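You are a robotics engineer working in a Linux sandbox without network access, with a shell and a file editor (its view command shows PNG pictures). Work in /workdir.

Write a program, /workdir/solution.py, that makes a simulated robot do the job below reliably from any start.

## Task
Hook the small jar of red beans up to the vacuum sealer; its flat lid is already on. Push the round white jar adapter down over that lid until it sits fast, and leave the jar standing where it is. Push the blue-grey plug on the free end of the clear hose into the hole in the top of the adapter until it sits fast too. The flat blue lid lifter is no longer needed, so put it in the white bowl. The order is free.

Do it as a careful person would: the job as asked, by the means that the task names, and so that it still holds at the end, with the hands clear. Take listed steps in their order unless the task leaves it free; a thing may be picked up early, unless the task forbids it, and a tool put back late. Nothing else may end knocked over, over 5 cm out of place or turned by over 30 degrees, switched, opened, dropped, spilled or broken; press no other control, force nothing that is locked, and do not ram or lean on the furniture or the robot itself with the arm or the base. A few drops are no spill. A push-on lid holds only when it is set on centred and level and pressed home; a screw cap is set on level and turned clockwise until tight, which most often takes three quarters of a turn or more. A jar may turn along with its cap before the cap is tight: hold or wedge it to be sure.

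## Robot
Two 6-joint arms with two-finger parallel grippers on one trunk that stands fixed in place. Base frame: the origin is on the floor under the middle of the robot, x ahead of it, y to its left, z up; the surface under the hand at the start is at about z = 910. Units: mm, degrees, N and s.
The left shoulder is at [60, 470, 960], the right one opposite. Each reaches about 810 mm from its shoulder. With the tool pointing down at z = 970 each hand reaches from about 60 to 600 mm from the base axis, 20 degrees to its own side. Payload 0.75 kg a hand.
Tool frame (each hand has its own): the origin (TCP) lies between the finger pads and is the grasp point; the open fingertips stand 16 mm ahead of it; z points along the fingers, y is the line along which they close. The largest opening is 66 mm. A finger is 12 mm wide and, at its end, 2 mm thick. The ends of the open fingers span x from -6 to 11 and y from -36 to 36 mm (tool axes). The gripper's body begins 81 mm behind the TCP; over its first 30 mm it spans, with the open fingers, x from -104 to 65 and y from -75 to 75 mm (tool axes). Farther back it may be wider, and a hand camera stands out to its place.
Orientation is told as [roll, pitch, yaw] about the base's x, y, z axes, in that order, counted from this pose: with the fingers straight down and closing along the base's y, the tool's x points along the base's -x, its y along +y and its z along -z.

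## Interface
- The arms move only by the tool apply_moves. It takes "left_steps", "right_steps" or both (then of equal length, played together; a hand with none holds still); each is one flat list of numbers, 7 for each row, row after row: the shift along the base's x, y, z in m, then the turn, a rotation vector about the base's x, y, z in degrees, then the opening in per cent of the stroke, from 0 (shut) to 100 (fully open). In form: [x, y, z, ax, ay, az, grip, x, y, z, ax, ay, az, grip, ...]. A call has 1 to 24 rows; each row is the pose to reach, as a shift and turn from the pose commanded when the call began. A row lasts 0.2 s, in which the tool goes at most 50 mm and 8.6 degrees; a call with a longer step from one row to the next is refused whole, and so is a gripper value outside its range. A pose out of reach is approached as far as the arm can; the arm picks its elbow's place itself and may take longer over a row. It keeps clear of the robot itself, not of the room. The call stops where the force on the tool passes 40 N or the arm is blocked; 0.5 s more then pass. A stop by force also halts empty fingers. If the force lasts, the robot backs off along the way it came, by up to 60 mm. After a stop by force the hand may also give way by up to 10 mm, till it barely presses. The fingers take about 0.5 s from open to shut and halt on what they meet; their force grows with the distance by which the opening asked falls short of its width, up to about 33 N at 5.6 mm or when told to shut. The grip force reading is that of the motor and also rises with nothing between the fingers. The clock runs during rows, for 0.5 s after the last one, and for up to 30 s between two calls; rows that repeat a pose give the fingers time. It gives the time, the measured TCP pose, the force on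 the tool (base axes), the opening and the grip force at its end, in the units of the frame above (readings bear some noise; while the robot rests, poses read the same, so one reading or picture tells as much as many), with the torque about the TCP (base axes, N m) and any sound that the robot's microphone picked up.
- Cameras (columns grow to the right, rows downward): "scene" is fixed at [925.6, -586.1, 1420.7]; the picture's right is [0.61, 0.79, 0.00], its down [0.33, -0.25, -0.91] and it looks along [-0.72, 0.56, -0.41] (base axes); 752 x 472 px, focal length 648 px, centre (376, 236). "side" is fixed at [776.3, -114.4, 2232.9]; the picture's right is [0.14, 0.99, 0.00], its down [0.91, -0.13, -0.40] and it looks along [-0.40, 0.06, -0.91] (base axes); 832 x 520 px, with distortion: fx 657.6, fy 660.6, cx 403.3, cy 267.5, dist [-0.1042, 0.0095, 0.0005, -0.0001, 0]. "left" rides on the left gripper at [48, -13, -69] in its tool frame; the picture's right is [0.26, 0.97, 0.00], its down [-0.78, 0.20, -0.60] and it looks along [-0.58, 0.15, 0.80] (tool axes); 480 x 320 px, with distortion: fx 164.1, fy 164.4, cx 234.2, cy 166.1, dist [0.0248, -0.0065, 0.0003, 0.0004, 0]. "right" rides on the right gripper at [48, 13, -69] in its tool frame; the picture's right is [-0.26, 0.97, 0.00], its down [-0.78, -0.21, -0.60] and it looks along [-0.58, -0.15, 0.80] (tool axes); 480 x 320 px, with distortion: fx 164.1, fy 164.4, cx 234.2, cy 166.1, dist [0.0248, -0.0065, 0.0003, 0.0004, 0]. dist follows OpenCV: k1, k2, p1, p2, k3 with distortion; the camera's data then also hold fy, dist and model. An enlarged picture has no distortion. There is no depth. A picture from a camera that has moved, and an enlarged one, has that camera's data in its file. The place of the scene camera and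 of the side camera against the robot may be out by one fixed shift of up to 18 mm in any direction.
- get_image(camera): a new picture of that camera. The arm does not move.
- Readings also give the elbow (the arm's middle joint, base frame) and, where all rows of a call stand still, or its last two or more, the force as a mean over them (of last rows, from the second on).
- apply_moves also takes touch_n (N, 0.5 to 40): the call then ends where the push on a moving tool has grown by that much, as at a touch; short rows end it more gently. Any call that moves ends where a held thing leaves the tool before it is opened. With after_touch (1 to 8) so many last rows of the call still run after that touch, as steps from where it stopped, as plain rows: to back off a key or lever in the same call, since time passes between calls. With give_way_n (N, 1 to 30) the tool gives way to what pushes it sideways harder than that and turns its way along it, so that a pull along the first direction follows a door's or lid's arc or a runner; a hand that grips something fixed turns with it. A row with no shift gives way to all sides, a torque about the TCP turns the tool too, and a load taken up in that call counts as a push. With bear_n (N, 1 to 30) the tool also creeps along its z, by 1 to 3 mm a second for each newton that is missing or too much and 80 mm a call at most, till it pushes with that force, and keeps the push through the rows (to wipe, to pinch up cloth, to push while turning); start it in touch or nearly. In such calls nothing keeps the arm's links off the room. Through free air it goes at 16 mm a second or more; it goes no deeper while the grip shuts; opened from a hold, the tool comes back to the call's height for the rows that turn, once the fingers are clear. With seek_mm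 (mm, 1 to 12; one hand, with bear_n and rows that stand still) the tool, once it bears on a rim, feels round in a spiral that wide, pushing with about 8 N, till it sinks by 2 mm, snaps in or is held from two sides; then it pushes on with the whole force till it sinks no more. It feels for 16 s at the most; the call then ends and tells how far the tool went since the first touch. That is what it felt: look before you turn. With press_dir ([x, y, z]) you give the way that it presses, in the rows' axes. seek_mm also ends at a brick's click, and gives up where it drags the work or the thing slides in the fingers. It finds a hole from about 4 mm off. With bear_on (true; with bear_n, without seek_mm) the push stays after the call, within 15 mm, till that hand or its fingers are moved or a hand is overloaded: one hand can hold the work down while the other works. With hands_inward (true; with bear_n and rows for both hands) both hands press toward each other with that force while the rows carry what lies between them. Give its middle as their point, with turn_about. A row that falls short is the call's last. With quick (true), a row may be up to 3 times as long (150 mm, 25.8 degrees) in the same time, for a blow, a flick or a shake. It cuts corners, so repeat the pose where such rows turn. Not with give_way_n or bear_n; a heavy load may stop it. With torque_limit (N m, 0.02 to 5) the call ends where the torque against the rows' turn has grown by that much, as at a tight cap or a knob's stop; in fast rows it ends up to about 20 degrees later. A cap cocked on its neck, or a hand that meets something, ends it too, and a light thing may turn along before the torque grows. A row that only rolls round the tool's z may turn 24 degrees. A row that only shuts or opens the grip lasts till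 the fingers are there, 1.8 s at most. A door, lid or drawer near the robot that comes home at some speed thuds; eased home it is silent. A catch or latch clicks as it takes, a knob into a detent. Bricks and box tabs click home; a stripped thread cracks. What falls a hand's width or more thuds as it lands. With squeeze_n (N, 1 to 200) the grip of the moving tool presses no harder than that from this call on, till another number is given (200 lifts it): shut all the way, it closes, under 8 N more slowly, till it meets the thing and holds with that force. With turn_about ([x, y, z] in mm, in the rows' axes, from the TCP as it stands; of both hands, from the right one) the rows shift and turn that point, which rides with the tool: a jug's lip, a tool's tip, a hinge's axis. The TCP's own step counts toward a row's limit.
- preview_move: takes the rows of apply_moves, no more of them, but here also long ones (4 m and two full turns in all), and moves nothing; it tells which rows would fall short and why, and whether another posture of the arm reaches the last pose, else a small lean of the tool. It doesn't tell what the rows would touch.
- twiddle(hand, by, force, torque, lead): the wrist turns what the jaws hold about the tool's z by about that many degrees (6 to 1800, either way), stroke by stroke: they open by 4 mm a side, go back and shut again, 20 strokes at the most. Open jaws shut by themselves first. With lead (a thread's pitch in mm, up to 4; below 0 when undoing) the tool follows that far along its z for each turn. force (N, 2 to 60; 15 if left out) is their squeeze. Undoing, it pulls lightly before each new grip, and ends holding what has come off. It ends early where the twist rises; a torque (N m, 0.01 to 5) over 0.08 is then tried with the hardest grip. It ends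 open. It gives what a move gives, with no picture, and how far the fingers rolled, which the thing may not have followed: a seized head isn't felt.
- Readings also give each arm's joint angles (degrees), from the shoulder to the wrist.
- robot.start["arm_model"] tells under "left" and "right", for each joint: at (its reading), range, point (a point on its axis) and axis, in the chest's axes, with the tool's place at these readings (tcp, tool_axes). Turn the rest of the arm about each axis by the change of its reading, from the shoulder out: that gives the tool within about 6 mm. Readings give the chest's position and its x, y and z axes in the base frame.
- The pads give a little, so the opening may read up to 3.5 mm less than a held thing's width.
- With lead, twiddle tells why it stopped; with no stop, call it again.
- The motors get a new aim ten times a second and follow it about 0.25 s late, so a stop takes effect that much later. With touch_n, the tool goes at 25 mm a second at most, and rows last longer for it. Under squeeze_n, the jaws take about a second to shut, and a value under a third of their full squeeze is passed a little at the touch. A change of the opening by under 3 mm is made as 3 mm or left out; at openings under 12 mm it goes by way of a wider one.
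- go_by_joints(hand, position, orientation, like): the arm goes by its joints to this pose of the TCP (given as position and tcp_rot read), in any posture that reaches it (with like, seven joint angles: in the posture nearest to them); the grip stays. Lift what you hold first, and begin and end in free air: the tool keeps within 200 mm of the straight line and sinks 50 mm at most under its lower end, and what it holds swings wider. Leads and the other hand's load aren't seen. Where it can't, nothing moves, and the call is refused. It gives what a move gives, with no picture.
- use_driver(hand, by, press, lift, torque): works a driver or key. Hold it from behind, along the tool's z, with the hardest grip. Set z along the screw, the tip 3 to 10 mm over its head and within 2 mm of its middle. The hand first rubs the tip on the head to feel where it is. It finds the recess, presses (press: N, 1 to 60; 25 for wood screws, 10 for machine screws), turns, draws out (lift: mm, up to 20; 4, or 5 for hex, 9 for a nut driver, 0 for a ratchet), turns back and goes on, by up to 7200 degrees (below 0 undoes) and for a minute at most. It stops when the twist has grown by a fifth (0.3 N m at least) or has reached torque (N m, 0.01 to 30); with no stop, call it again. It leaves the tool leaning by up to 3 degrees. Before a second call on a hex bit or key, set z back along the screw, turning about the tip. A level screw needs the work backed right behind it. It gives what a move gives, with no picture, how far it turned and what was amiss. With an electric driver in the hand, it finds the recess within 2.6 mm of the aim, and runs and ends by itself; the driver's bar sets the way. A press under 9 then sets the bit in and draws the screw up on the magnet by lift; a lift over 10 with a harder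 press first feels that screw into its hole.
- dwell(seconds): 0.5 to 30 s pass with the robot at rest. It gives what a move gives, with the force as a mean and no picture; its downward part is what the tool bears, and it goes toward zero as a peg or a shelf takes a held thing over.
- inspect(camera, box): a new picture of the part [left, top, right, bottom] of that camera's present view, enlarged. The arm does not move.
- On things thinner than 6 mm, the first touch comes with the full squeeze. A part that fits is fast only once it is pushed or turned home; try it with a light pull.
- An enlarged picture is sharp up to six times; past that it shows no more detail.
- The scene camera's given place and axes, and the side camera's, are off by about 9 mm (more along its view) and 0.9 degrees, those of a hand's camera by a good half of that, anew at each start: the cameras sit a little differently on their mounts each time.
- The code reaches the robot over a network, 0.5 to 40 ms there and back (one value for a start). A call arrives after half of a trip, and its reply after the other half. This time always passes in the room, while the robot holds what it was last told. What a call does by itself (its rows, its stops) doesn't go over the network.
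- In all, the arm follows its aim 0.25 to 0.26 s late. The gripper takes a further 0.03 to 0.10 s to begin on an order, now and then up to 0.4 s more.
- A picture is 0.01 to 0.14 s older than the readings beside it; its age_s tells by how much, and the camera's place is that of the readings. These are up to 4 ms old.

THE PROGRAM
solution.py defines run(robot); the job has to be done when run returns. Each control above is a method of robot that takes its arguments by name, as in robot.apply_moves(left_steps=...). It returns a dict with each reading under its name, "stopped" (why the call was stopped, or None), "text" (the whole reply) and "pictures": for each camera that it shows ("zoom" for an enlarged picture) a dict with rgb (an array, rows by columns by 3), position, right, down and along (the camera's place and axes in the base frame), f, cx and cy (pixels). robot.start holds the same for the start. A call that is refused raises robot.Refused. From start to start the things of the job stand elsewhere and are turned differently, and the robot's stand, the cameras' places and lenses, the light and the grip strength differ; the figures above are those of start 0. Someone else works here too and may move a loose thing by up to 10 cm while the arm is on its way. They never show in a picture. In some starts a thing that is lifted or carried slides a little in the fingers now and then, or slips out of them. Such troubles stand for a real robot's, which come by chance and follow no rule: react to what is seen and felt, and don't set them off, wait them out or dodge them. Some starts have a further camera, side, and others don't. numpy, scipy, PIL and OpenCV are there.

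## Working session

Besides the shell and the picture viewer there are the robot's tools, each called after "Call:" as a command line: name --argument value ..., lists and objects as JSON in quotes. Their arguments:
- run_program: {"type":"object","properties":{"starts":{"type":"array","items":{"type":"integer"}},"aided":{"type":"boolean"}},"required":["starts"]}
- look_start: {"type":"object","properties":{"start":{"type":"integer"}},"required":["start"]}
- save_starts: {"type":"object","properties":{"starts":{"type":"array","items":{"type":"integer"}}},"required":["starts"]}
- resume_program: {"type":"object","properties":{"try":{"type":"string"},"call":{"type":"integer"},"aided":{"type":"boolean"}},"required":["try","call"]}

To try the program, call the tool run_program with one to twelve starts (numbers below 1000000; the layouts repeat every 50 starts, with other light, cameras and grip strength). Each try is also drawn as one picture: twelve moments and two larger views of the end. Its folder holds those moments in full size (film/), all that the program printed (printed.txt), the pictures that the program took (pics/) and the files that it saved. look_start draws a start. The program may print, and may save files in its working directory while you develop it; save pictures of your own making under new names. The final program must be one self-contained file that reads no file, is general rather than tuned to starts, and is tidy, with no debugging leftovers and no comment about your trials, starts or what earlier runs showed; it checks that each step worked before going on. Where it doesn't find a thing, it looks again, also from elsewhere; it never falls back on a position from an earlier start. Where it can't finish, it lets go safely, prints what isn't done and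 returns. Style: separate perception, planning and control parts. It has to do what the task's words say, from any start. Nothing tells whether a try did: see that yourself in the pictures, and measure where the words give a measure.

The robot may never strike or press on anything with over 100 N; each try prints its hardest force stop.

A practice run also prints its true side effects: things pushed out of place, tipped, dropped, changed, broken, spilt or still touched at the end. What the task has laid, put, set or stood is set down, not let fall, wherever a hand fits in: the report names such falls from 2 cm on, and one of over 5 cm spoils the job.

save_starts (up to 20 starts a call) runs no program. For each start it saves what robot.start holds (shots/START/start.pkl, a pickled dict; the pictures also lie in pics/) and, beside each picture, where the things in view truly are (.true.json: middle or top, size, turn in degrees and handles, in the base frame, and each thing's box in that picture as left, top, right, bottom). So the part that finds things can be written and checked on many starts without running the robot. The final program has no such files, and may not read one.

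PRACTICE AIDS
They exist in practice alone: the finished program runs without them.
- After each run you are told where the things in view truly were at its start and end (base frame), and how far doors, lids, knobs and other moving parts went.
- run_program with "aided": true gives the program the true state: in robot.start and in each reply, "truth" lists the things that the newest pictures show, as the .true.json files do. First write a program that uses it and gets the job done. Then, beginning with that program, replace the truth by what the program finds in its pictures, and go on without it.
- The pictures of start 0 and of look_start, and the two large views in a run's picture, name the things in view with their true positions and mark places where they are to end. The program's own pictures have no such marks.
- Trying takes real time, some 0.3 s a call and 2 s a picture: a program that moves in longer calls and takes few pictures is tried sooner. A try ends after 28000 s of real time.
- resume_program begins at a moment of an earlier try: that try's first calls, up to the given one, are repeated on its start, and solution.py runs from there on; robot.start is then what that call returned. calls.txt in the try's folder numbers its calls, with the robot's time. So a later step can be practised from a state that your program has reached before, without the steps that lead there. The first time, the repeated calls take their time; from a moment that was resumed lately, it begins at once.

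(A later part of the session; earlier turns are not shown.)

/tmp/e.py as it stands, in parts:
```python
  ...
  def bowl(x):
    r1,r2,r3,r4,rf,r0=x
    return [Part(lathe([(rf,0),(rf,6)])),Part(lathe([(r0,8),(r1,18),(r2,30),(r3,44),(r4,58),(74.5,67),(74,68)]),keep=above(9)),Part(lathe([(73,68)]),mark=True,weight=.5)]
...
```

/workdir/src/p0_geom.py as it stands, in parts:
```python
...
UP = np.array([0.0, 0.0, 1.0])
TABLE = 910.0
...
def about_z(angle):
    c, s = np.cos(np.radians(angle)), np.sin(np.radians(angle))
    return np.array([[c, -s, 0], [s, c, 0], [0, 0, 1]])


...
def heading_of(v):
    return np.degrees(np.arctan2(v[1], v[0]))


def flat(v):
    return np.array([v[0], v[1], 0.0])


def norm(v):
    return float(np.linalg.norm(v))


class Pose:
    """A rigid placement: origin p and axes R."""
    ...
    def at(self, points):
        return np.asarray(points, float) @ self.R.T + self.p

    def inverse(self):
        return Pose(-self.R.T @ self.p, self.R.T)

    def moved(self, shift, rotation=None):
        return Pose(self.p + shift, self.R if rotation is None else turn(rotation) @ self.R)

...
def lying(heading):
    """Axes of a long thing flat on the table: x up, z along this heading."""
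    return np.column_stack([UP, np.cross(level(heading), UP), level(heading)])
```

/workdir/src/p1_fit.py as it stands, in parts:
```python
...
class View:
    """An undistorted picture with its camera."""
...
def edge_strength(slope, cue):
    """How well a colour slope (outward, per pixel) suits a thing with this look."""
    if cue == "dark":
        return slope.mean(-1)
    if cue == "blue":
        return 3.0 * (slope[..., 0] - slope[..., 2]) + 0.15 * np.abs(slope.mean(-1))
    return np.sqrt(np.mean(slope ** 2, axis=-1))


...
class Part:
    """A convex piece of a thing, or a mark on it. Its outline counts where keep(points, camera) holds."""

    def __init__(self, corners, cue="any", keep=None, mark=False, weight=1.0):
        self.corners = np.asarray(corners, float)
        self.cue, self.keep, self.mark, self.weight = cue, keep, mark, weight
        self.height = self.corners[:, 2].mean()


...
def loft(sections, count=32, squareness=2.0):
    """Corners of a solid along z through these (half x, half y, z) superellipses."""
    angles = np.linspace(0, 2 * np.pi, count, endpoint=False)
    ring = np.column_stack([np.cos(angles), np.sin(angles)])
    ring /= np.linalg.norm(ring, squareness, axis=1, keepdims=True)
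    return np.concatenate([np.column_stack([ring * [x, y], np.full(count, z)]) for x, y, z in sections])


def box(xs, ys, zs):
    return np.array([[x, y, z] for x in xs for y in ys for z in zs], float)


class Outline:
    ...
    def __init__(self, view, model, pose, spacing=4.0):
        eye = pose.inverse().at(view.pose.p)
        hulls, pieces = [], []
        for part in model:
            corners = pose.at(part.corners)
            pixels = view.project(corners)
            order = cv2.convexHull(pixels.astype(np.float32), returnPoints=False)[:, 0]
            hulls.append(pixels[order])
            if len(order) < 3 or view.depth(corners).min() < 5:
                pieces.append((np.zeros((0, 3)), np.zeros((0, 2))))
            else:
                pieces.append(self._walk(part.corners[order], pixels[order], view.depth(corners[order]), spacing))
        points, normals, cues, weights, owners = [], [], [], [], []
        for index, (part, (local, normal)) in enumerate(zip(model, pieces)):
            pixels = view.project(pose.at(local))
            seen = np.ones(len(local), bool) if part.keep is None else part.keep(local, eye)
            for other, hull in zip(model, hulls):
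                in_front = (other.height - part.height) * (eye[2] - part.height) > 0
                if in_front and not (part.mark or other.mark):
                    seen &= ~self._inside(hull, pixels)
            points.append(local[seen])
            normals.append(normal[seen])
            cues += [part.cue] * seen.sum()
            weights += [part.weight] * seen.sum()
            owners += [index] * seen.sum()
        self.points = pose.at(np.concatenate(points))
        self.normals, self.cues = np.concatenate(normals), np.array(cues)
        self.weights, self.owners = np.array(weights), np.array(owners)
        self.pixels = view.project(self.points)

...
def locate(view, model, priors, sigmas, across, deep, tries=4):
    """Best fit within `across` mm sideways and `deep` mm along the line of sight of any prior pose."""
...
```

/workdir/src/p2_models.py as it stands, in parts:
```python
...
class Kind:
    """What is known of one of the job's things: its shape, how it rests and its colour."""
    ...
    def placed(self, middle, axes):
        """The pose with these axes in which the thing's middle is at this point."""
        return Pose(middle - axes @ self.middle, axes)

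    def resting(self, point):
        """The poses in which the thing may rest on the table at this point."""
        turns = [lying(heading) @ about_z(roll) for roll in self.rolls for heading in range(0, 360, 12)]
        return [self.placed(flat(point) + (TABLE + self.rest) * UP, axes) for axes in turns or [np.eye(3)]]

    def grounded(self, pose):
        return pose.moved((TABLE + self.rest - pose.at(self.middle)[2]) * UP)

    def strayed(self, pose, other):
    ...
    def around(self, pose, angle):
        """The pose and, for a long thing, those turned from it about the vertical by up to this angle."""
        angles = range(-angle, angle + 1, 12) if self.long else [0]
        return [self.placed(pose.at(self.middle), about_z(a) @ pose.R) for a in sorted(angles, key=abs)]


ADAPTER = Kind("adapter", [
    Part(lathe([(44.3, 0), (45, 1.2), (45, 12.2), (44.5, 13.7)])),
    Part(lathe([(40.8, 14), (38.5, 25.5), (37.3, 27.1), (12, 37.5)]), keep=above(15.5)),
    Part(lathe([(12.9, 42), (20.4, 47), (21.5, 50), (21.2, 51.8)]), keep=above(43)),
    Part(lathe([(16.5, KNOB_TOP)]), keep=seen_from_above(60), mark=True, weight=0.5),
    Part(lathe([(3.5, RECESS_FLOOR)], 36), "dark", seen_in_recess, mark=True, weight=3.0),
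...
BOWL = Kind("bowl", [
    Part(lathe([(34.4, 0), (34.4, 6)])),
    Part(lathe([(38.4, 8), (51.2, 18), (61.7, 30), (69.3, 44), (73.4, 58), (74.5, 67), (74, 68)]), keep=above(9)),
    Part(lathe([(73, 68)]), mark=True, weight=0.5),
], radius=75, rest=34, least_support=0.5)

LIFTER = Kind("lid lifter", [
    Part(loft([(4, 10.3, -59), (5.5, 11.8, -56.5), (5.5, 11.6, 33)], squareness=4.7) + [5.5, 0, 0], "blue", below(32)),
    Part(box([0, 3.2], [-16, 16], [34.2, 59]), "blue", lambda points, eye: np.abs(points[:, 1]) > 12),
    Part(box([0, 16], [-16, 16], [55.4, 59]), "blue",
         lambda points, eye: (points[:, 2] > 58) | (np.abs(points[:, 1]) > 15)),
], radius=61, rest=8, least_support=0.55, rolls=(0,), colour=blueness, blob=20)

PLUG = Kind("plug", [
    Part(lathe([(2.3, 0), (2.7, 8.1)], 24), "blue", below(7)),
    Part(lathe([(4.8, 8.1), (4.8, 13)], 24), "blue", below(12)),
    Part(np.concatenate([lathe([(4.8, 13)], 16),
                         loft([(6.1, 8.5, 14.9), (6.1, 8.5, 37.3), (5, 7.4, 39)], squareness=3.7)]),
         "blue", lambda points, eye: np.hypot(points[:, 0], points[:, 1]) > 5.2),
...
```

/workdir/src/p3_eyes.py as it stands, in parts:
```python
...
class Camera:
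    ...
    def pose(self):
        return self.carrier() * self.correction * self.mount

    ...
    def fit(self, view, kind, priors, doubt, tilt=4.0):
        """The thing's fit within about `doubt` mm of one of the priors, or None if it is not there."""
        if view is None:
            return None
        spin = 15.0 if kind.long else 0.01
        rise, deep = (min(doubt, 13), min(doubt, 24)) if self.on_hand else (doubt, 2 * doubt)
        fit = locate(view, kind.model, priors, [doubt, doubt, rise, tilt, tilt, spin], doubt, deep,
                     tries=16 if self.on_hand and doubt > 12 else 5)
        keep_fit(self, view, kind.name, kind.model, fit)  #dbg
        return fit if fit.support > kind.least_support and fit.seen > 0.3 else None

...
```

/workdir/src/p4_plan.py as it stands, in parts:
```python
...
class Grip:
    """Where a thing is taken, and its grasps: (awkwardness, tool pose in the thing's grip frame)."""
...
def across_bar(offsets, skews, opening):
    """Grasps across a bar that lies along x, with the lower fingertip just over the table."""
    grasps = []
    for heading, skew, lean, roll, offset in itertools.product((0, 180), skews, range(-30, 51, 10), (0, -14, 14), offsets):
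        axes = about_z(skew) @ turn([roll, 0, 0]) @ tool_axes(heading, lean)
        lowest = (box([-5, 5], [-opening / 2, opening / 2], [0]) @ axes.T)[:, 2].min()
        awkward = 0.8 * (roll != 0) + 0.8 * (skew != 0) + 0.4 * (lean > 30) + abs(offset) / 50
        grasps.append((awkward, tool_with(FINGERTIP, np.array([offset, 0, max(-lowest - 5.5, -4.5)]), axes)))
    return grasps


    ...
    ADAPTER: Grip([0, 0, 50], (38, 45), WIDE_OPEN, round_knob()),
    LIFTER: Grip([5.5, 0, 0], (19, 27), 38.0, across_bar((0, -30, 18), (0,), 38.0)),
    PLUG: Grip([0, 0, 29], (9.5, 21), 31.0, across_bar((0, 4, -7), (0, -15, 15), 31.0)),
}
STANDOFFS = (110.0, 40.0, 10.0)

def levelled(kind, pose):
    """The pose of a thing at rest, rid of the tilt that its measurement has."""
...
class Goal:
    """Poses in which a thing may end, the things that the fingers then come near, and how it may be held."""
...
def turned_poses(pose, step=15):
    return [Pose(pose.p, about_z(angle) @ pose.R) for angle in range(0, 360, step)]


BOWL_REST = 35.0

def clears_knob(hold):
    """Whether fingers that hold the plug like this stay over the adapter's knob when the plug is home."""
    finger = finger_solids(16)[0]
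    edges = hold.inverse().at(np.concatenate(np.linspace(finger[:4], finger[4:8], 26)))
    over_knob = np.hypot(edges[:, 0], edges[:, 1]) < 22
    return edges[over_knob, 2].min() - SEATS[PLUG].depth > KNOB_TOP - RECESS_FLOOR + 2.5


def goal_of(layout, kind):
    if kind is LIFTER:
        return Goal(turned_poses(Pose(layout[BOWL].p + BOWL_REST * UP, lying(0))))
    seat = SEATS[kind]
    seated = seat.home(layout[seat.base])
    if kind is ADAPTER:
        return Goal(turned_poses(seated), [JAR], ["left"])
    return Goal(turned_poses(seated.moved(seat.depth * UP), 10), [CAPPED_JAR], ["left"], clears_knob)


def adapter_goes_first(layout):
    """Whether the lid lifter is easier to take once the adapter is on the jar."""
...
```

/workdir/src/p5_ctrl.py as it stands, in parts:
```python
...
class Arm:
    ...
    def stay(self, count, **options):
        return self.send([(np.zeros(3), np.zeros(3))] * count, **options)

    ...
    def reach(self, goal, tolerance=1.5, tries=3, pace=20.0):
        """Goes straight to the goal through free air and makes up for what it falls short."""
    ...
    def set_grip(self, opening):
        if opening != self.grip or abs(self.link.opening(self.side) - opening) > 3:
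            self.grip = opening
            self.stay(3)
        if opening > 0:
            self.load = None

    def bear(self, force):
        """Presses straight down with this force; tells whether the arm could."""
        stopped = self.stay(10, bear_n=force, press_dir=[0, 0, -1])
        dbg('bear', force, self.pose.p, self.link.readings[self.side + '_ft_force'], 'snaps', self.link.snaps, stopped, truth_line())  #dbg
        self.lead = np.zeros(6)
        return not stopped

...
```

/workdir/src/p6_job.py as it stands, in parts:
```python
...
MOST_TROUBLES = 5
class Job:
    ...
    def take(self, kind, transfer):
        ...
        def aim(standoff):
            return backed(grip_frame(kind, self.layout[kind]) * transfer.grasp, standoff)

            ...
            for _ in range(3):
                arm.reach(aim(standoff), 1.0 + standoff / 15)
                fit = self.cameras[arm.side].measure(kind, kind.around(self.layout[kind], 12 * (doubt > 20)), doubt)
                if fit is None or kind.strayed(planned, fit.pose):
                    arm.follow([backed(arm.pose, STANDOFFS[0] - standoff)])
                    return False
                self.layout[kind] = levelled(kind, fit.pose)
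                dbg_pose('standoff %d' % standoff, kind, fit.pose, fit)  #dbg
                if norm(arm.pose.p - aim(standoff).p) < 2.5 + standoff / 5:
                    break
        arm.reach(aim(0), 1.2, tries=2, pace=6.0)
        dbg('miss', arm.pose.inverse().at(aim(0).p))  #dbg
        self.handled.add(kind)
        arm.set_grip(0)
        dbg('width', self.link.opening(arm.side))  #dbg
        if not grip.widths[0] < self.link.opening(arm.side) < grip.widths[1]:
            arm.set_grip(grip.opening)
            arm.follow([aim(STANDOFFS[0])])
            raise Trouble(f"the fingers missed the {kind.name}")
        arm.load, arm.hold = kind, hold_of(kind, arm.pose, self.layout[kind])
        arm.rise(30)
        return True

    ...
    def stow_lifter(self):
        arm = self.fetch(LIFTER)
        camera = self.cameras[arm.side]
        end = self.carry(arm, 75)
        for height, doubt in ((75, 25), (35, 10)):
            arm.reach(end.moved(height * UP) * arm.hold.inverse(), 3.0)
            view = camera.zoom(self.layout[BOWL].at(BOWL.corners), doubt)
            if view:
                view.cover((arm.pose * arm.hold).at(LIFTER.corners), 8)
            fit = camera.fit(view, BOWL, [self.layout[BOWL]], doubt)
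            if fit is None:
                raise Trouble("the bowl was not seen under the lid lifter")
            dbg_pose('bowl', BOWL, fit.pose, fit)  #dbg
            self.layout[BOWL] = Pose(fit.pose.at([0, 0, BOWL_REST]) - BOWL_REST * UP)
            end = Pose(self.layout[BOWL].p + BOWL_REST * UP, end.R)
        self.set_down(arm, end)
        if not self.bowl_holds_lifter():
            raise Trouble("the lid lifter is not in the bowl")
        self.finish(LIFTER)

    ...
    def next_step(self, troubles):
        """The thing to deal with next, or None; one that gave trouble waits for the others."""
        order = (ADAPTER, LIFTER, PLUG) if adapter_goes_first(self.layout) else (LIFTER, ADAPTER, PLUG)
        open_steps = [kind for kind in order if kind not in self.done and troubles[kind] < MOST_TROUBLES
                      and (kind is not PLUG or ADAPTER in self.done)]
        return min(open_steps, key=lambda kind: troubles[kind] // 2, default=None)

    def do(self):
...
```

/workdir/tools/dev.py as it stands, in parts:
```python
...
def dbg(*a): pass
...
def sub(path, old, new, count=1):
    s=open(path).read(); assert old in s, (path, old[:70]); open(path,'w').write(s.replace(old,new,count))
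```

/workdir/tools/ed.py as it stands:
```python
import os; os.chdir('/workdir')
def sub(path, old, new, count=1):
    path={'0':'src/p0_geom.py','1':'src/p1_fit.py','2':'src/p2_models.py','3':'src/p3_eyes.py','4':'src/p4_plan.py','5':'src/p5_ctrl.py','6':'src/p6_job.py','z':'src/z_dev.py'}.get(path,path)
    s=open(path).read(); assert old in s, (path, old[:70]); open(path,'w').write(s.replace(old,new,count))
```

View /workdir/view/m.png

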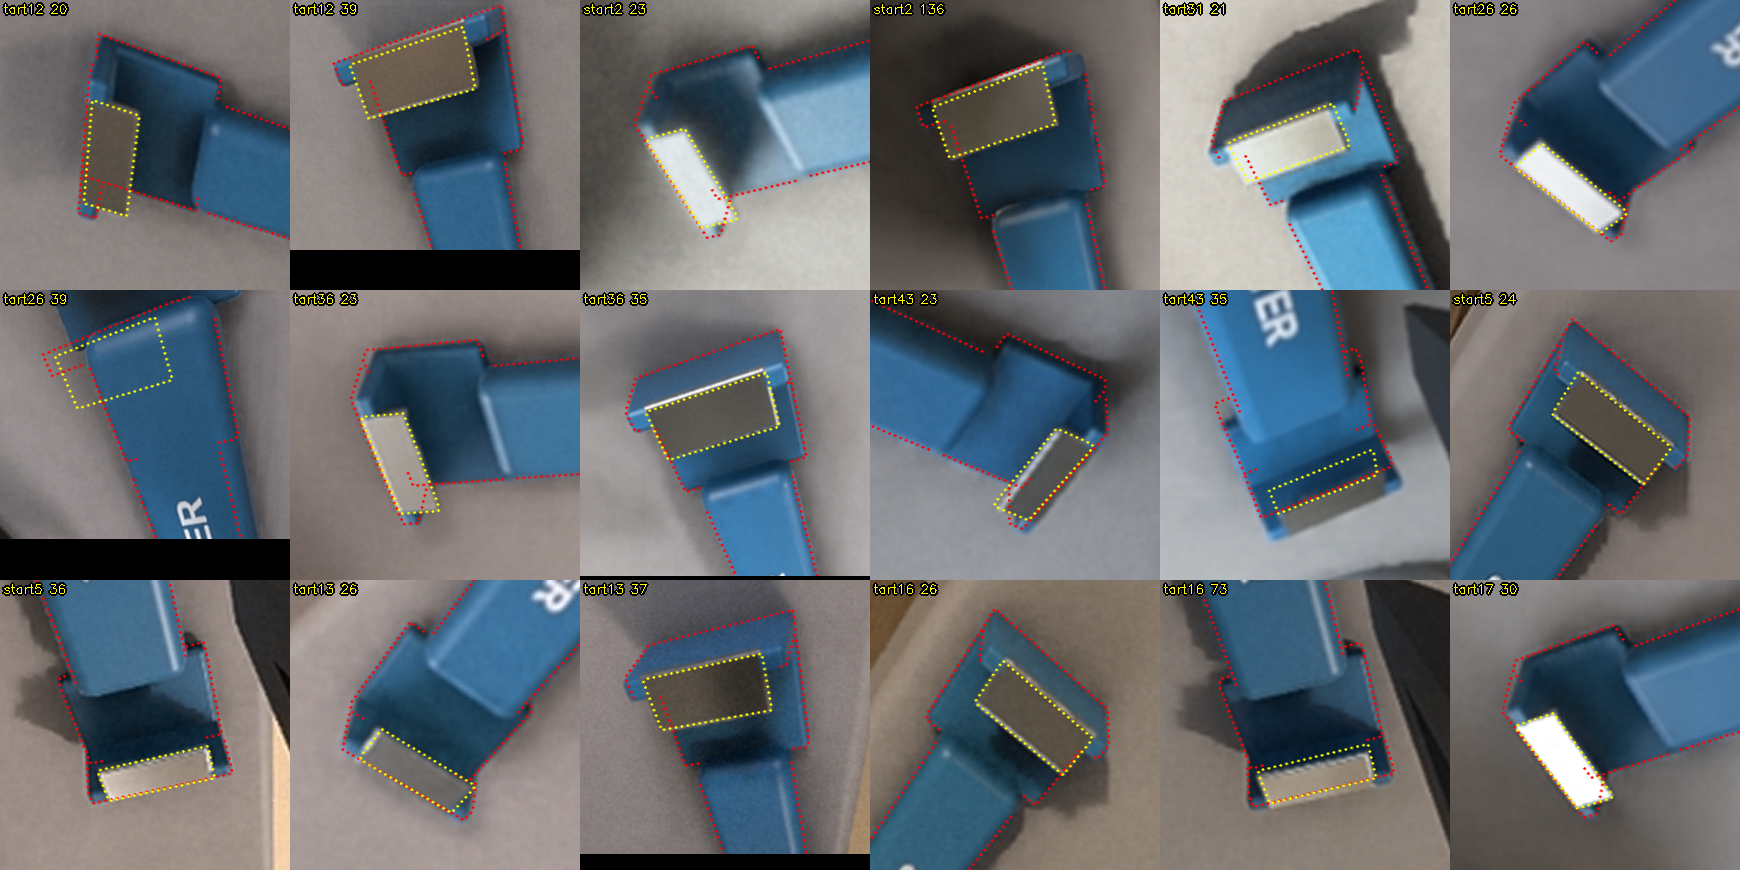

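```bash
cd /workdir && python - <<'E'
exec(open('/workdir/tools/ed.py').read())
sub('1','''    if cue == "blue":
        return 3.0 * (slope[..., 0] - slope[..., 2]) + 0.15 * np.abs(slope.mean(-1))
''','''    if cue in ("blue", "on blue"):
        return (3.0 if cue == "blue" else -3.0) * (slope[..., 0] - slope[..., 2]) + 0.15 * np.abs(slope.mean(-1))
''')
sub('1','''                if in_front and not (part.mark or other.mark):
''','''                if (in_front and not (part.mark or other.mark)) or (part.cue == "blue" and other is not part):
''')
sub('1','''    """A convex piece of a thing, or a mark on it. Its outline counts where keep(points, camera) holds."""''',
'''    """A convex piece of a thing, or a mark on it. Its outline counts where keep(points, camera) holds.

    Of blue pieces only their common silhouette counts."""''')
s=open('/workdir/src/p2_models.py').read()
a=s.index('LIFTER = Kind('); b=s.index('PLUG = Kind(')
s=s[:a]+'''LIFTER = Kind("lid lifter", [
    Part(loft([(4, 10.3, -59), (5.5, 11.8, -56.5), (5.5, 11.6, 33), (4, 10.5, 35)], squareness=4.7) + [5.5, 0, 0], "blue"),
    Part(box([0, 3.2], [-16, 16], [34.2, 56]), "blue"),
    Part(box([0, 16], [-16, 16], [55.4, 59]), "blue", lambda points, eye: (points[:, 0] < 14) | (np.abs(points[:, 1]) > 13)),
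    Part(box([16, 17.2], [-12, 12], [49, 58]), "on blue", lambda points, eye: np.full(len(points), eye[0] > 40), mark=True),
], radius=61, rest=8, least_support=0.55, rolls=(0, 90, 180, 270), colour=blueness, blob=20)

'''+s[b:]
open('/workdir/src/p2_models.py','w').write(s)
sub('2','''        return [self.placed(flat(point) + (TABLE + self.rest) * UP, axes) for axes in turns or [np.eye(3)]]

    def grounded(self, pose):
        return pose.moved((TABLE + self.rest - pose.at(self.middle)[2]) * UP)
''','''        return [self.grounded(self.placed(point, axes)) for axes in turns or [np.eye(3)]]

    def grounded(self, pose, floor=TABLE):
        """The pose raised or lowered until the thing rests on a floor at this height."""
        bottom = pose.at(self.corners)[:, 2].min() if self.long else pose.at(self.middle)[2] - self.rest
        return pose.moved((floor - bottom) * UP)
''')
sub('2','''        """The pose and, for a long thing, those turned from it about the vertical by up to this angle."""
        angles = range(-angle, angle + 1, 12) if self.long else [0]
        return [self.placed(pose.at(self.middle), about_z(a) @ pose.R) for a in sorted(angles, key=abs)]
''','''        """The pose and, for a long thing, those turned from it by up to this angle, on any of its sides."""
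        if not (self.long and angle):
            return [pose]
        return [self.placed(pose.at(self.middle), about_z(heading) @ pose.R @ about_z(roll))
                for roll in self.rolls for heading in sorted(range(-angle, angle + 1, 12), key=abs)]
''')
sub('3','''tries=16 if self.on_hand and doubt > 12 else 5)''','''tries=14 + min(len(priors), 20) if self.on_hand and doubt > 12 else 5 + len(priors) // 10)''')
sub('4','''itertools.product((0, 180), skews, range(-30, 51, 10), (0, -14, 14), offsets)''','''itertools.product((0, 180), skews, range(-30, 51, 10), (0, -12, 12), offsets)''')
sub('4','''awkward = 0.8 * (roll != 0)''','''awkward = 1.4 * (roll != 0)''')
sub('4','''Grip([5.5, 0, 0], (19, 27), 38.0, across_bar((0, -30, 18), (0,), 38.0))''','''Grip([5.5, 0, 0], (8, 27), 46.0, across_bar((0, -30, 18), (0,), 46.0))''')
sub('4','''(9.5, 21), 31.0, across_bar((0, 4, -7), (0, -15, 15), 31.0))''','''(9.5, 21), 34.0, across_bar((0, 4, -7), (0, -15, 15), 34.0))''')
sub('4','''STANDOFFS = (110.0, 40.0, 10.0)''','''STANDOFFS = (110.0, 45.0, 16.0)''')
sub('4','''def clears_knob(hold):''','''def in_bowl(bowl, axes):
    """The pose with these axes in which the lid lifter rests across the bowl."""
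    return LIFTER.grounded(LIFTER.placed(bowl.p, axes), bowl.p[2] + BOWL_REST)


def clears_knob(hold):''')
sub('4','''        return Goal(turned_poses(Pose(layout[BOWL].p + BOWL_REST * UP, lying(0))))''','''        axes = levelled(kind, layout[kind]).R
        return Goal([in_bowl(layout[BOWL], about_z(angle) @ axes) for angle in range(0, 360, 15)])''')
sub('6','''            end = Pose(self.layout[BOWL].p + BOWL_REST * UP, end.R)''','''            end = in_bowl(self.layout[BOWL], end.R)''')
sub('6','''        arm.reach(aim(0), 1.2, tries=2, pace=6.0)
        dbg('miss', arm.pose.inverse().at(aim(0).p))  #dbg
        self.handled.add(kind)
        arm.set_grip(0)
''','''        self.handled.add(kind)
        if kind.long:
            arm.reach(aim(0).moved(5 * UP), 1.5, tries=2, pace=6.0)
            arm.set_grip(grip.widths[1] + 2)
            arm.bear(2, rows=6)
        else:
            arm.reach(aim(0), 1.2, tries=2, pace=6.0)
        dbg('miss', arm.pose.inverse().at(aim(0).p))  #dbg
        arm.set_grip(0)
''')
sub('6','''                if norm(arm.pose.p - aim(standoff).p) < 2.5 + standoff / 5:''','''                if norm(arm.pose.p - aim(standoff).p) < 1.0 + standoff / 5:''')
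sub('5','''    def bear(self, force):''','''    def bear(self, force, rows=10):''')
sub('5','''self.stay(10, bear_n''','''self.stay(rows, bear_n''')
sub('6','''        """The thing to deal with next, or None; one that gave trouble waits for the others."""
        order = (ADAPTER, LIFTER, PLUG) if adapter_goes_first(self.layout) else (LIFTER, ADAPTER, PLUG)
        open_steps = [kind for kind in order if kind not in self.done and troubles[kind] < MOST_TROUBLES
                      and (kind is not PLUG or ADAPTER in self.done)]
        return min(open_steps, key=lambda kind: troubles[kind] // 2, default=None)
''','''        """The thing to deal with next, or None; one that gave trouble waits for the other.

        The plug comes last, since its hose then arches through the space over the table."""
        order = (ADAPTER, LIFTER) if adapter_goes_first(self.layout) else (LIFTER, ADAPTER)
        open_steps = [kind for kind in (*order, PLUG) if kind not in self.done and troubles[kind] < MOST_TROUBLES
                      and (kind is not PLUG or ADAPTER in self.done)]
        return min(open_steps, key=lambda kind: (kind is PLUG, troubles[kind] // 2), default=None)
''')
E
cat > /tmp/l3.py <<'E'
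exec(open('/workdir/tools/dev.py').read())
import multiprocessing as mp
D=pickle.load(open('/tmp/lift.pkl','rb'))
def job(d):
    cv2.setNumThreads(1)
    run,n,(rgb,f,c,p,R,hid),P,t,tag=d; rng=np.random.default_rng(n)
    v=View(rgb,f,c,Pose(p,R)); v.hidden=hid; P=Pose(*P)
    pr=LIFTER.placed(np.array(t['centre'])+[0,0,-3]+np.clip(rng.normal(size=3)*[8,8,3],-14,14),lying(t['yaw']+rng.normal()*5))
    t0=time.time(); pri=LIFTER.around(pr,24 if tag[0]=='check' else 12)
    fit=locate(v,LIFTER.model,pri,[30,30,13,8,8,15],30,24,tries=14+len(pri))
    roll=heading_of(lying(heading_of(fit.pose.axis)).T@fit.pose.R[:,0])
    return run,n,tag,t['tilt'],roll,fit.support,fit.seen,fit.pose.at(LIFTER.middle)-t['centre'],fit.pose.at(LIFTER.middle)-P.at(LIFTER.middle),time.time()-t0,(fit.pose.p,fit.pose.R)
with mp.Pool(2) as p: R=p.map(job,[d for d in D if d[5][1] not in ('10',)],4)
pickle.dump(R,open('/tmp/lres.pkl','wb'))
F=[r for r in R if r[3]<45]; E=[r for r in R if r[3]>45]
print('flat',len(F),'sup',np.percentile([r[5] for r in F],[0,10,50]),'t %.1f'%np.mean([r[9] for r in R]))
for r in F:
    if abs(r[4])>20 or norm(r[8])>5: print(r[0],r[1],r[2],'roll %.0f sup %.2f/%.2f'%r[4:7],r[7].round(),r[8].round())
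print('edge',' | '.join('%d r%.0f %.2f %s'%(r[1],r[4],r[5],r[7].round().astype(int).tolist()) for r in E))
E
timeout 550 python /tmp/l3.py
```

```text
flat 72 sup [0.71 0.84 0.89] t 2.2
018_start12 112 ['check', 'right'] roll -107 sup 0.89/1.00 [-4.  9.  2.] [-2.  0.  3.]
018_start12 179 ['check', 'right'] roll -107 sup 0.89/1.00 [-5. 10.  2.] [-2.  0.  3.]
018_start12 386 ['check', 'right'] roll -107 sup 0.91/1.00 [-5. 10.  2.] [-2.  0.  3.]
018_start12 432 ['check', 'right'] roll -107 sup 0.88/1.00 [-5. 10.  2.] [-2.  0.  3.]
018_start31 179 ['check', 'right'] roll 124 sup 0.84/1.00 [ 1. -1. -5.] [ 1.  0. -1.]
018_start31 415 ['check', 'right'] roll 123 sup 0.85/1.00 [ 1. -0. -6.] [ 1.  0. -1.]
019_start26 34 ['standoff', '110'] roll -0 sup 0.91/0.87 [ 10. -11.  -6.] [-17. -25.  30.]
019_start26 37 ['standoff', '110'] roll -1 sup 0.97/0.78 [  9. -11.  -6.] [-10. -25.  24.]
019_start26 39 ['standoff', '40'] roll 177 sup 0.86/0.57 [ 10. -11. -13.] [ -8. -23.   8.]
020_start28 234 ['standoff', '110'] roll 1 sup 0.89/1.00 [-0. 18. -8.] [-1. -1.  5.]
edge 113 r-92 0.87 [-3, -4, 2] | 202 r-93 0.95 [-2, 7, -5] | 206 r-91 0.98 [-2, 5, -3] | 239 r-90 0.87 [-4, -3, 4] | 246 r-94 0.94 [-2, 9, -6] | 308 r-90 0.92 [-2, 10, 0] | 316 r-89 0.90 [-3, 7, -2] | 318 r73 0.97 [7, 18, -4] | 366 r-89 0.84 [-4, -5, 0] | 488 r-106 0.91 [3, 11, -6] | 508 r-89 0.81 [-5, -4, -1] | 541 r-92 0.95 [2, 10, -4] | 566 r-88 0.80 [-5, -4, -1] | 591 r-89 0.83 [-4, -4, 2] | 616 r-89 0.84 [-4, -3, 2] | 642 r-89 0.85 [-4, -4, 2] | 669 r-89 0.82 [-5, -4, -1] | 695 r-90 0.89 [-4, 8, 1] | 718 r-89 0.82 [-4, -4, 2] | 743 r-89 0.87 [-4, -4, 2] | 768 r-89 0.87 [-4, -3, 3] | 796 r-89 0.81 [-5, -4, 0] | 820 r-89 0.83 [-4, -4, 1] | 846 r-89 0.84 [-4, -4, 2]
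```

```bash
cd /workdir && wc -l src/*.py && cat mk.sh && ls runs | tail -20
```

```text
   96 src/p0_geom.py
  304 src/p1_fit.py
  170 src/p2_models.py
  207 src/p3_eyes.py
  415 src/p4_plan.py
  284 src/p5_ctrl.py
  361 src/p6_job.py
   61 src/z_dev.py
 1898 total
#!/bin/sh
# mk.sh dev | final
cd /workdir
if [ "$1" = final ]; then cat src/p*.py | grep -v '#dbg$' > solution.py; else cat src/p*.py src/z_dev.py > solution.py; fi
python -c "import ast;ast.parse(open('solution.py').read())" && wc -l solution.py
016_start0
016_start31
017_start0
017_start31
018_start12
018_start2
018_start31
018_start43
019_start26
019_start36
019_start43
019_start5
020_start1
020_start13
020_start16
020_start17
020_start19
020_start28
020_start3
020_start7
```

```bash
cd /workdir && cat src/p6_job.py
```

```text
# ---------------------------------------------------------------------- the job

SEARCH_SPOTS = (("left", 450, 280), ("left", 350, 120), ("left", 540, 100), ("right", 380, -60),
                ("right", 530, -130), ("right", 350, -270))
MOST_TROUBLES = 5


class Job:
    def __init__(self, robot):
        self.link = Link(robot)
        self.arms = {side: Arm(self.link, side) for side in SHOULDERS}
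        self.cameras = {name: Camera(self.link, name) for name in self.link.first_pictures}
        self.layout = Layout()
        self.steps = {LIFTER: self.stow_lifter, ADAPTER: self.fit_adapter, PLUG: self.fit_plug}
        self.done, self.handled = set(), set()

    # Moving about

    def travel(self, arm, goal):
        way = route(self.layout, arm.side, arm.pose, goal, arm.grip, arm.load, arm.hold)
        if way is None:
            raise Trouble(f"the {arm.side} hand has no free way")
        arm.follow(way)

    def park(self, *sides):
        for side in sides:
            if norm(self.arms[side].pose.p - home(side).p) > 30:
                self.travel(self.arms[side], home(side))

    def use(self, side):
        """This arm, with the other one out of its way."""
        self.park(*(other for other in SHOULDERS if other != side))
        return self.arms[side]

    def look_from(self, arm, tool):
        self.travel(arm, tool)
        arm.set_grip(WIDE_OPEN)
        camera = self.cameras[arm.side]
        if not camera.calibrated:
            camera.calibrate()
        return camera

    # Finding things

    def survey(self):
        """Places the things that still matter, roughly by the scene camera and then exactly by a hand's camera."""
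        served = {BOWL: LIFTER, ADAPTER: ADAPTER, JAR: ADAPTER, CAPPED_JAR: PLUG, LIFTER: LIFTER, PLUG: PLUG}
        kinds = [kind for kind, step in served.items()
                 if step not in self.done and (kind is not CAPPED_JAR or ADAPTER in self.done)]
        self.park(*SHOULDERS)
        before, glimpses = self.layout, Layout({kind: self.layout[kind] for kind in self.layout if kind not in kinds})
        for kind in kinds:
            for pose in self.candidates(self.cameras["scene"], kind, glimpses)[:1]:
                glimpses[kind] = pose
                dbg_pose('glimpse', kind, pose)  #dbg
        self.layout = Layout({**before, **glimpses})
        for kind in kinds:
            if kind is JAR and self.adapter_lies_on_jar():
                self.layout[JAR] = before[JAR]
            elif kind is LIFTER and kind in self.handled and self.bowl_holds_lifter():
                self.finish(LIFTER)
            elif not (any(self.check(kind, pose) for pose in self.hunches(kind, glimpses, before)) or self.find(kind)):
                self.layout.pop(kind, None)

    def hunches(self, kind, glimpses, before):
        """Where to look for the thing first."""
        poses = [layout[kind] for layout in (glimpses, before) if kind in layout]
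        if kind is ADAPTER and kind in self.handled and JAR in before:
            poses.insert(len(poses) - 1, Pose(before[JAR].p - 8 * UP))
        return poses

    def adapter_lies_on_jar(self):
        return ADAPTER in self.handled and ADAPTER in self.layout and self.layout[ADAPTER].p[2] > TABLE + 70

    @staticmethod
    def candidates(camera, kind, known):
        poses = [kind.grounded(fit.pose) for fit in camera.search(kind, known)]
        return [pose for pose in poses if known.gap(flat(pose.at(kind.middle))[None], [kind]) > 3]

    def check(self, kind, pose):
        """Measures the thing from a hand near this pose and notes it there; gives that hand's camera, or None."""
        views = lookouts(self.layout, pose.at(kind.middle), SHOULDERS, (25, 10, 40), (190, 250, 310), OVER_ALL,
                         [kind, JAR] if kind is ADAPTER else [kind])
        for side, tool in views[:1] + views[5:6]:
            camera = self.look_from(self.use(side), tool)
            fit = camera.measure(kind, kind.around(pose, 24), 35)
            if fit and fit.seen > 0.6:
                from_hand = self.link.tool(side).inverse() * fit.pose
                if not kind.long and fit.support > 0.6:
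                    self.link.level_by(side, fit.pose.axis)
                self.layout[kind] = levelled(kind, self.link.tool(side) * from_hand)
                dbg_pose('check ' + side, kind, self.link.tool(side) * from_hand, fit)  #dbg
                return camera
        return None

    def viewpoints(self):
        """The fixed cameras, then the hands' cameras from one place after another."""
        for camera in self.cameras.values():
            if not camera.on_hand:
                self.park(*SHOULDERS)
                yield camera
        for side, x, y in SEARCH_SPOTS:
            for _, tool in lookouts(self.layout, np.array([x, y, TABLE]), [side], (25, 40, 10), (360, 320), OVER_ALL,
                                    list(self.layout))[:1]:
                yield self.look_from(self.use(side), tool)

    def find(self, kind):
        """Looks for the thing all over the table; tells whether it was found."""
        dbg('FIND', kind.name)  #dbg
        return any(self.check(kind, pose) for camera in self.viewpoints()
                   for pose in self.candidates(camera, kind, self.layout))

    def bowl_holds_lifter(self):
        camera = BOWL in self.layout and self.check(BOWL, self.layout[BOWL])
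        view = camera and camera.zoom(self.layout[BOWL].at(BOWL.corners), 5)
        return bool(view) and lifter_shows_in(view, self.layout[BOWL])

    # Taking and setting down

    def take(self, kind, transfer):
        """Closes in on the thing by sight and grips it; tells False if it is not where it was planned for."""
        arm, grip, planned = self.use(transfer.side), GRIPS[kind], self.layout[kind]

        def aim(standoff):
            return backed(grip_frame(kind, self.layout[kind]) * transfer.grasp, standoff)

        dbg('take', kind.name, transfer.side, 'final', transfer.final, 'cost %.1f' % transfer.cost, joints_of(arm.side, aim(0)).round())  #dbg
        if not self.cameras[arm.side].calibrated:
            self.look_from(arm, home(arm.side))
        arm.set_grip(grip.opening)
        self.travel(arm, aim(STANDOFFS[0]))
        for standoff, doubt in zip(STANDOFFS, (30, 10, 5)):
            for _ in range(3):
                arm.reach(aim(standoff), 1.0 + standoff / 15)
                fit = self.cameras[arm.side].measure(kind, kind.around(self.layout[kind], 12 * (doubt > 20)), doubt)
                if fit is None or kind.strayed(planned, fit.pose):
                    arm.follow([backed(arm.pose, STANDOFFS[0] - standoff)])
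                    return False
                self.layout[kind] = levelled(kind, fit.pose)
                dbg_pose('standoff %d' % standoff, kind, fit.pose, fit)  #dbg
                if norm(arm.pose.p - aim(standoff).p) < 1.0 + standoff / 5:
                    break
        self.handled.add(kind)
        if kind.long:
            arm.reach(aim(0).moved(5 * UP), 1.5, tries=2, pace=6.0)
            arm.set_grip(grip.widths[1] + 2)
            arm.bear(2, rows=6)
        else:
            arm.reach(aim(0), 1.2, tries=2, pace=6.0)
        dbg('miss', arm.pose.inverse().at(aim(0).p))  #dbg
        arm.set_grip(0)
        dbg('width', self.link.opening(arm.side))  #dbg
        if not grip.widths[0] < self.link.opening(arm.side) < grip.widths[1]:
            arm.set_grip(grip.opening)
            arm.follow([aim(STANDOFFS[0])])
            raise Trouble(f"the fingers missed the {kind.name}")
        arm.load, arm.hold = kind, hold_of(kind, arm.pose, self.layout[kind])
        arm.rise(30)
        return True

    def review_hold(self, arm):
        """Measures anew how the load sits in the fingers."""
        fit = self.cameras[arm.side].measure(arm.load, arm.load_poses(10), 10)
        dbg_hold(arm, fit)  #dbg
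        if fit:
            arm.hold = hold_of(arm.load, arm.pose, fit.pose)

    def let_go(self, arm, wider=0):
        """Opens the fingers and draws them back, rising all the way."""
        if arm.load not in self.done:
            self.layout[arm.load] = arm.pose * arm.hold
        arm.set_grip(GRIPS[arm.load].opening + wider)
        away = flat(-arm.pose.axis) + max(-arm.pose.axis[2], 0.4) * UP
        arm.follow([arm.pose.moved(30 * away), arm.pose.moved(60 * away + 20 * UP)], 12.0)

    def set_down(self, arm, pose):
        """Lowers the load to this pose, in which it rests, and lets go."""
        self.review_hold(arm)
        tool = pose * arm.hold.inverse()
        arm.reach(tool.moved(10 * UP), 2.0)
        arm.follow([tool.moved(-2 * UP)], 4.0)
        dbg_look(self, 'lowered')  #dbg
        self.let_go(arm)
        dbg_look(self, 'released')  #dbg

    def put_on_table(self, arm, pose):
        self.travel(arm, pose.moved(35 * UP) * arm.hold.inverse())
        self.set_down(arm, pose)

    def fetch(self, kind):
        """Takes the thing in a grasp that serves its goal, first moving it to a handier spot if need be."""
        for attempt in range(6):
            transfer = plan_transfer(self.layout, kind, goal_of(self.layout, kind), 4.0 + 1.5 * attempt)
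            if transfer is None:
                raise Trouble(f"there is no room to take the {kind.name}")
            if not self.take(kind, transfer):
                dbg('NOT WHERE PLANNED')  #dbg
                self.survey()
            elif transfer.final:
                return self.arms[transfer.side]
            else:
                self.put_on_table(self.arms[transfer.side], transfer.end)
                if not self.check(kind, self.layout[kind]):
                    self.survey()
        raise Trouble(f"the {kind.name} could not be taken")

    def carry(self, arm, height):
        """Brings the load to this height over its goal; gives its pose at the goal."""
        end, _ = best_end(self.layout, arm.load, arm.side, arm.hold, goal_of(self.layout, arm.load), arm.pose)
        if end is None:
            raise Trouble(f"the {arm.load.name} cannot be brought to its place in this grasp")
        self.travel(arm, end.moved(height * UP) * arm.hold.inverse())
        dbg('carried', arm.load.name, joints_of(arm.side, arm.pose).round())  #dbg
        return end

    def onlookers(self, point):
        """The cameras that may watch the left hand at this point, each brought to its post when it is asked for."""
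        posts = watch_posts(self.layout, point)
        for index, post in enumerate(posts or [None]):
            if post:
                yield self.look_from(self.arms["right"], post)
            if index == 0:
                yield self.cameras["scene"]
        if "side" in self.cameras:
            yield self.cameras["side"]

    def guide(self, arm):
        """Brings the load over its seat; gives a guide with witnesses for the rest of the way."""
        seat = SEATS[arm.load]
        for _ in range(3):
            carried = arm.hold
            self.carry(arm, seat.stages[0] + (seat.depth if arm.load is ADAPTER else 0))
            self.review_hold(arm)
            if angle_between(carried.axis, arm.hold.axis) < 10:
                break
        guide = Guide(arm, seat, self.layout[seat.base])
        guide.muster(self.onlookers(guide.place.p))
        return guide

    # The steps

    def stow_lifter(self):
        arm = self.fetch(LIFTER)
        camera = self.cameras[arm.side]
        end = self.carry(arm, 75)
        for height, doubt in ((75, 25), (35, 10)):
            arm.reach(end.moved(height * UP) * arm.hold.inverse(), 3.0)
            view = camera.zoom(self.layout[BOWL].at(BOWL.corners), doubt)
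            if view:
                view.cover((arm.pose * arm.hold).at(LIFTER.corners), 8)
            fit = camera.fit(view, BOWL, [self.layout[BOWL]], doubt)
            if fit is None:
                raise Trouble("the bowl was not seen under the lid lifter")
            dbg_pose('bowl', BOWL, fit.pose, fit)  #dbg
            self.layout[BOWL] = Pose(fit.pose.at([0, 0, BOWL_REST]) - BOWL_REST * UP)
            end = in_bowl(self.layout[BOWL], end.R)
        self.set_down(arm, end)
        if not self.bowl_holds_lifter():
            raise Trouble("the lid lifter is not in the bowl")
        self.finish(LIFTER)

    def fit_adapter(self):
        arm = self.fetch(ADAPTER)
        snaps = self.link.snaps
        next(self.guide(arm).entries())
        self.let_go(arm)
        dbg_look(self, 'adapter released')  #dbg
        for _ in range(2):
            if self.link.snaps == snaps:
                self.press_adapter(arm)
        dbg_look(self, 'adapter pressed')  #dbg
        if self.link.snaps == snaps:
            raise Trouble("the adapter did not snap onto the lid")

    def press_adapter(self, arm):
        """Presses on the middle of the adapter with the shut fingertips."""
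        arm.set_grip(0)
        for height, doubt in ((45, 15), (14, 6)):
            arm.reach(pressing_pose(self.layout[ADAPTER].at(HOLE.p) + height * UP), 2.0)
            fit = self.cameras[arm.side].measure(ADAPTER, [self.layout[ADAPTER]], doubt)
            if fit is None:
                raise Trouble("the adapter was not seen on the jar")
            dbg_pose('press look', ADAPTER, fit.pose, fit)  #dbg
            self.layout[ADAPTER] = levelled(ADAPTER, fit.pose)
        hole = self.layout[ADAPTER].at(HOLE.p)
        arm.reach(pressing_pose(hole + 7 * UP), 1.2)
        arm.follow([pressing_pose(hole)], 4.0)
        arm.press(FINGERTIP)
        arm.rise(60)

    def fit_plug(self):
        arm = self.fetch(PLUG)
        snaps = self.link.snaps
        for _ in self.guide(arm).entries():
            if self.link.snaps > snaps or arm.press(arm.hold.p):
                break
        self.finish(PLUG)
        arm.bear(2)
        self.let_go(arm, wider=16)
        dbg_look(self, 'plug released')  #dbg

    def finish(self, kind):
        self.done.add(kind)
        if kind is ADAPTER:
            self.layout = self.layout.capped(Pose(self.layout[ADAPTER].p))
        else:
            self.layout.pop(kind, None)

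    def clear_hands(self):
        """Sets down what is still held and parks the hands."""
        for arm in self.arms.values():
            if arm.load:
                arm.stay(4)
                if arm.is_empty() or arm.load in self.done:
                    arm.set_grip(GRIPS[arm.load].opening)
            if norm(arm.pose.p - home(arm.side).p) > 30:
                arm.rise(20)
        for arm in self.arms.values():
            if arm.load:
                self.put_on_table(self.use(arm.side), resting_place(self.layout, arm.load, arm.side, arm.hold, arm.pose))
        self.park(*SHOULDERS)

    def next_step(self, troubles):
        """The thing to deal with next, or None; one that gave trouble waits for the other.

        The plug comes last, since its hose then arches through the space over the table."""
        order = (ADAPTER, LIFTER) if adapter_goes_first(self.layout) else (LIFTER, ADAPTER)
        open_steps = [kind for kind in (*order, PLUG) if kind not in self.done and troubles[kind] < MOST_TROUBLES
                      and (kind is not PLUG or ADAPTER in self.done)]
        return min(open_steps, key=lambda kind: (kind is PLUG, troubles[kind] // 2), default=None)

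    def do(self):
        troubles, surveyed = collections.Counter(), False
        while kind := self.next_step(troubles):
            try:
                if surveyed:
                    self.steps[kind]()
                else:
                    self.clear_hands()
                    self.survey()
                    surveyed = True
            except Trouble as trouble:
                print(f"Trouble: {trouble}")
                dbg('TROUBLE', trouble)  #dbg
                troubles[kind] += 1
                surveyed = False
            if self.link.snaps and ADAPTER not in self.done and ADAPTER in self.layout:
                self.finish(ADAPTER)
        try:
            self.clear_hands()
        except Trouble as trouble:
            print(f"Trouble: {trouble}")
        for kind in self.steps:
            if kind not in self.done:
                print(f"Not done: the {kind.name} is not in its place")


def run(robot):
    Job(robot).do()
```

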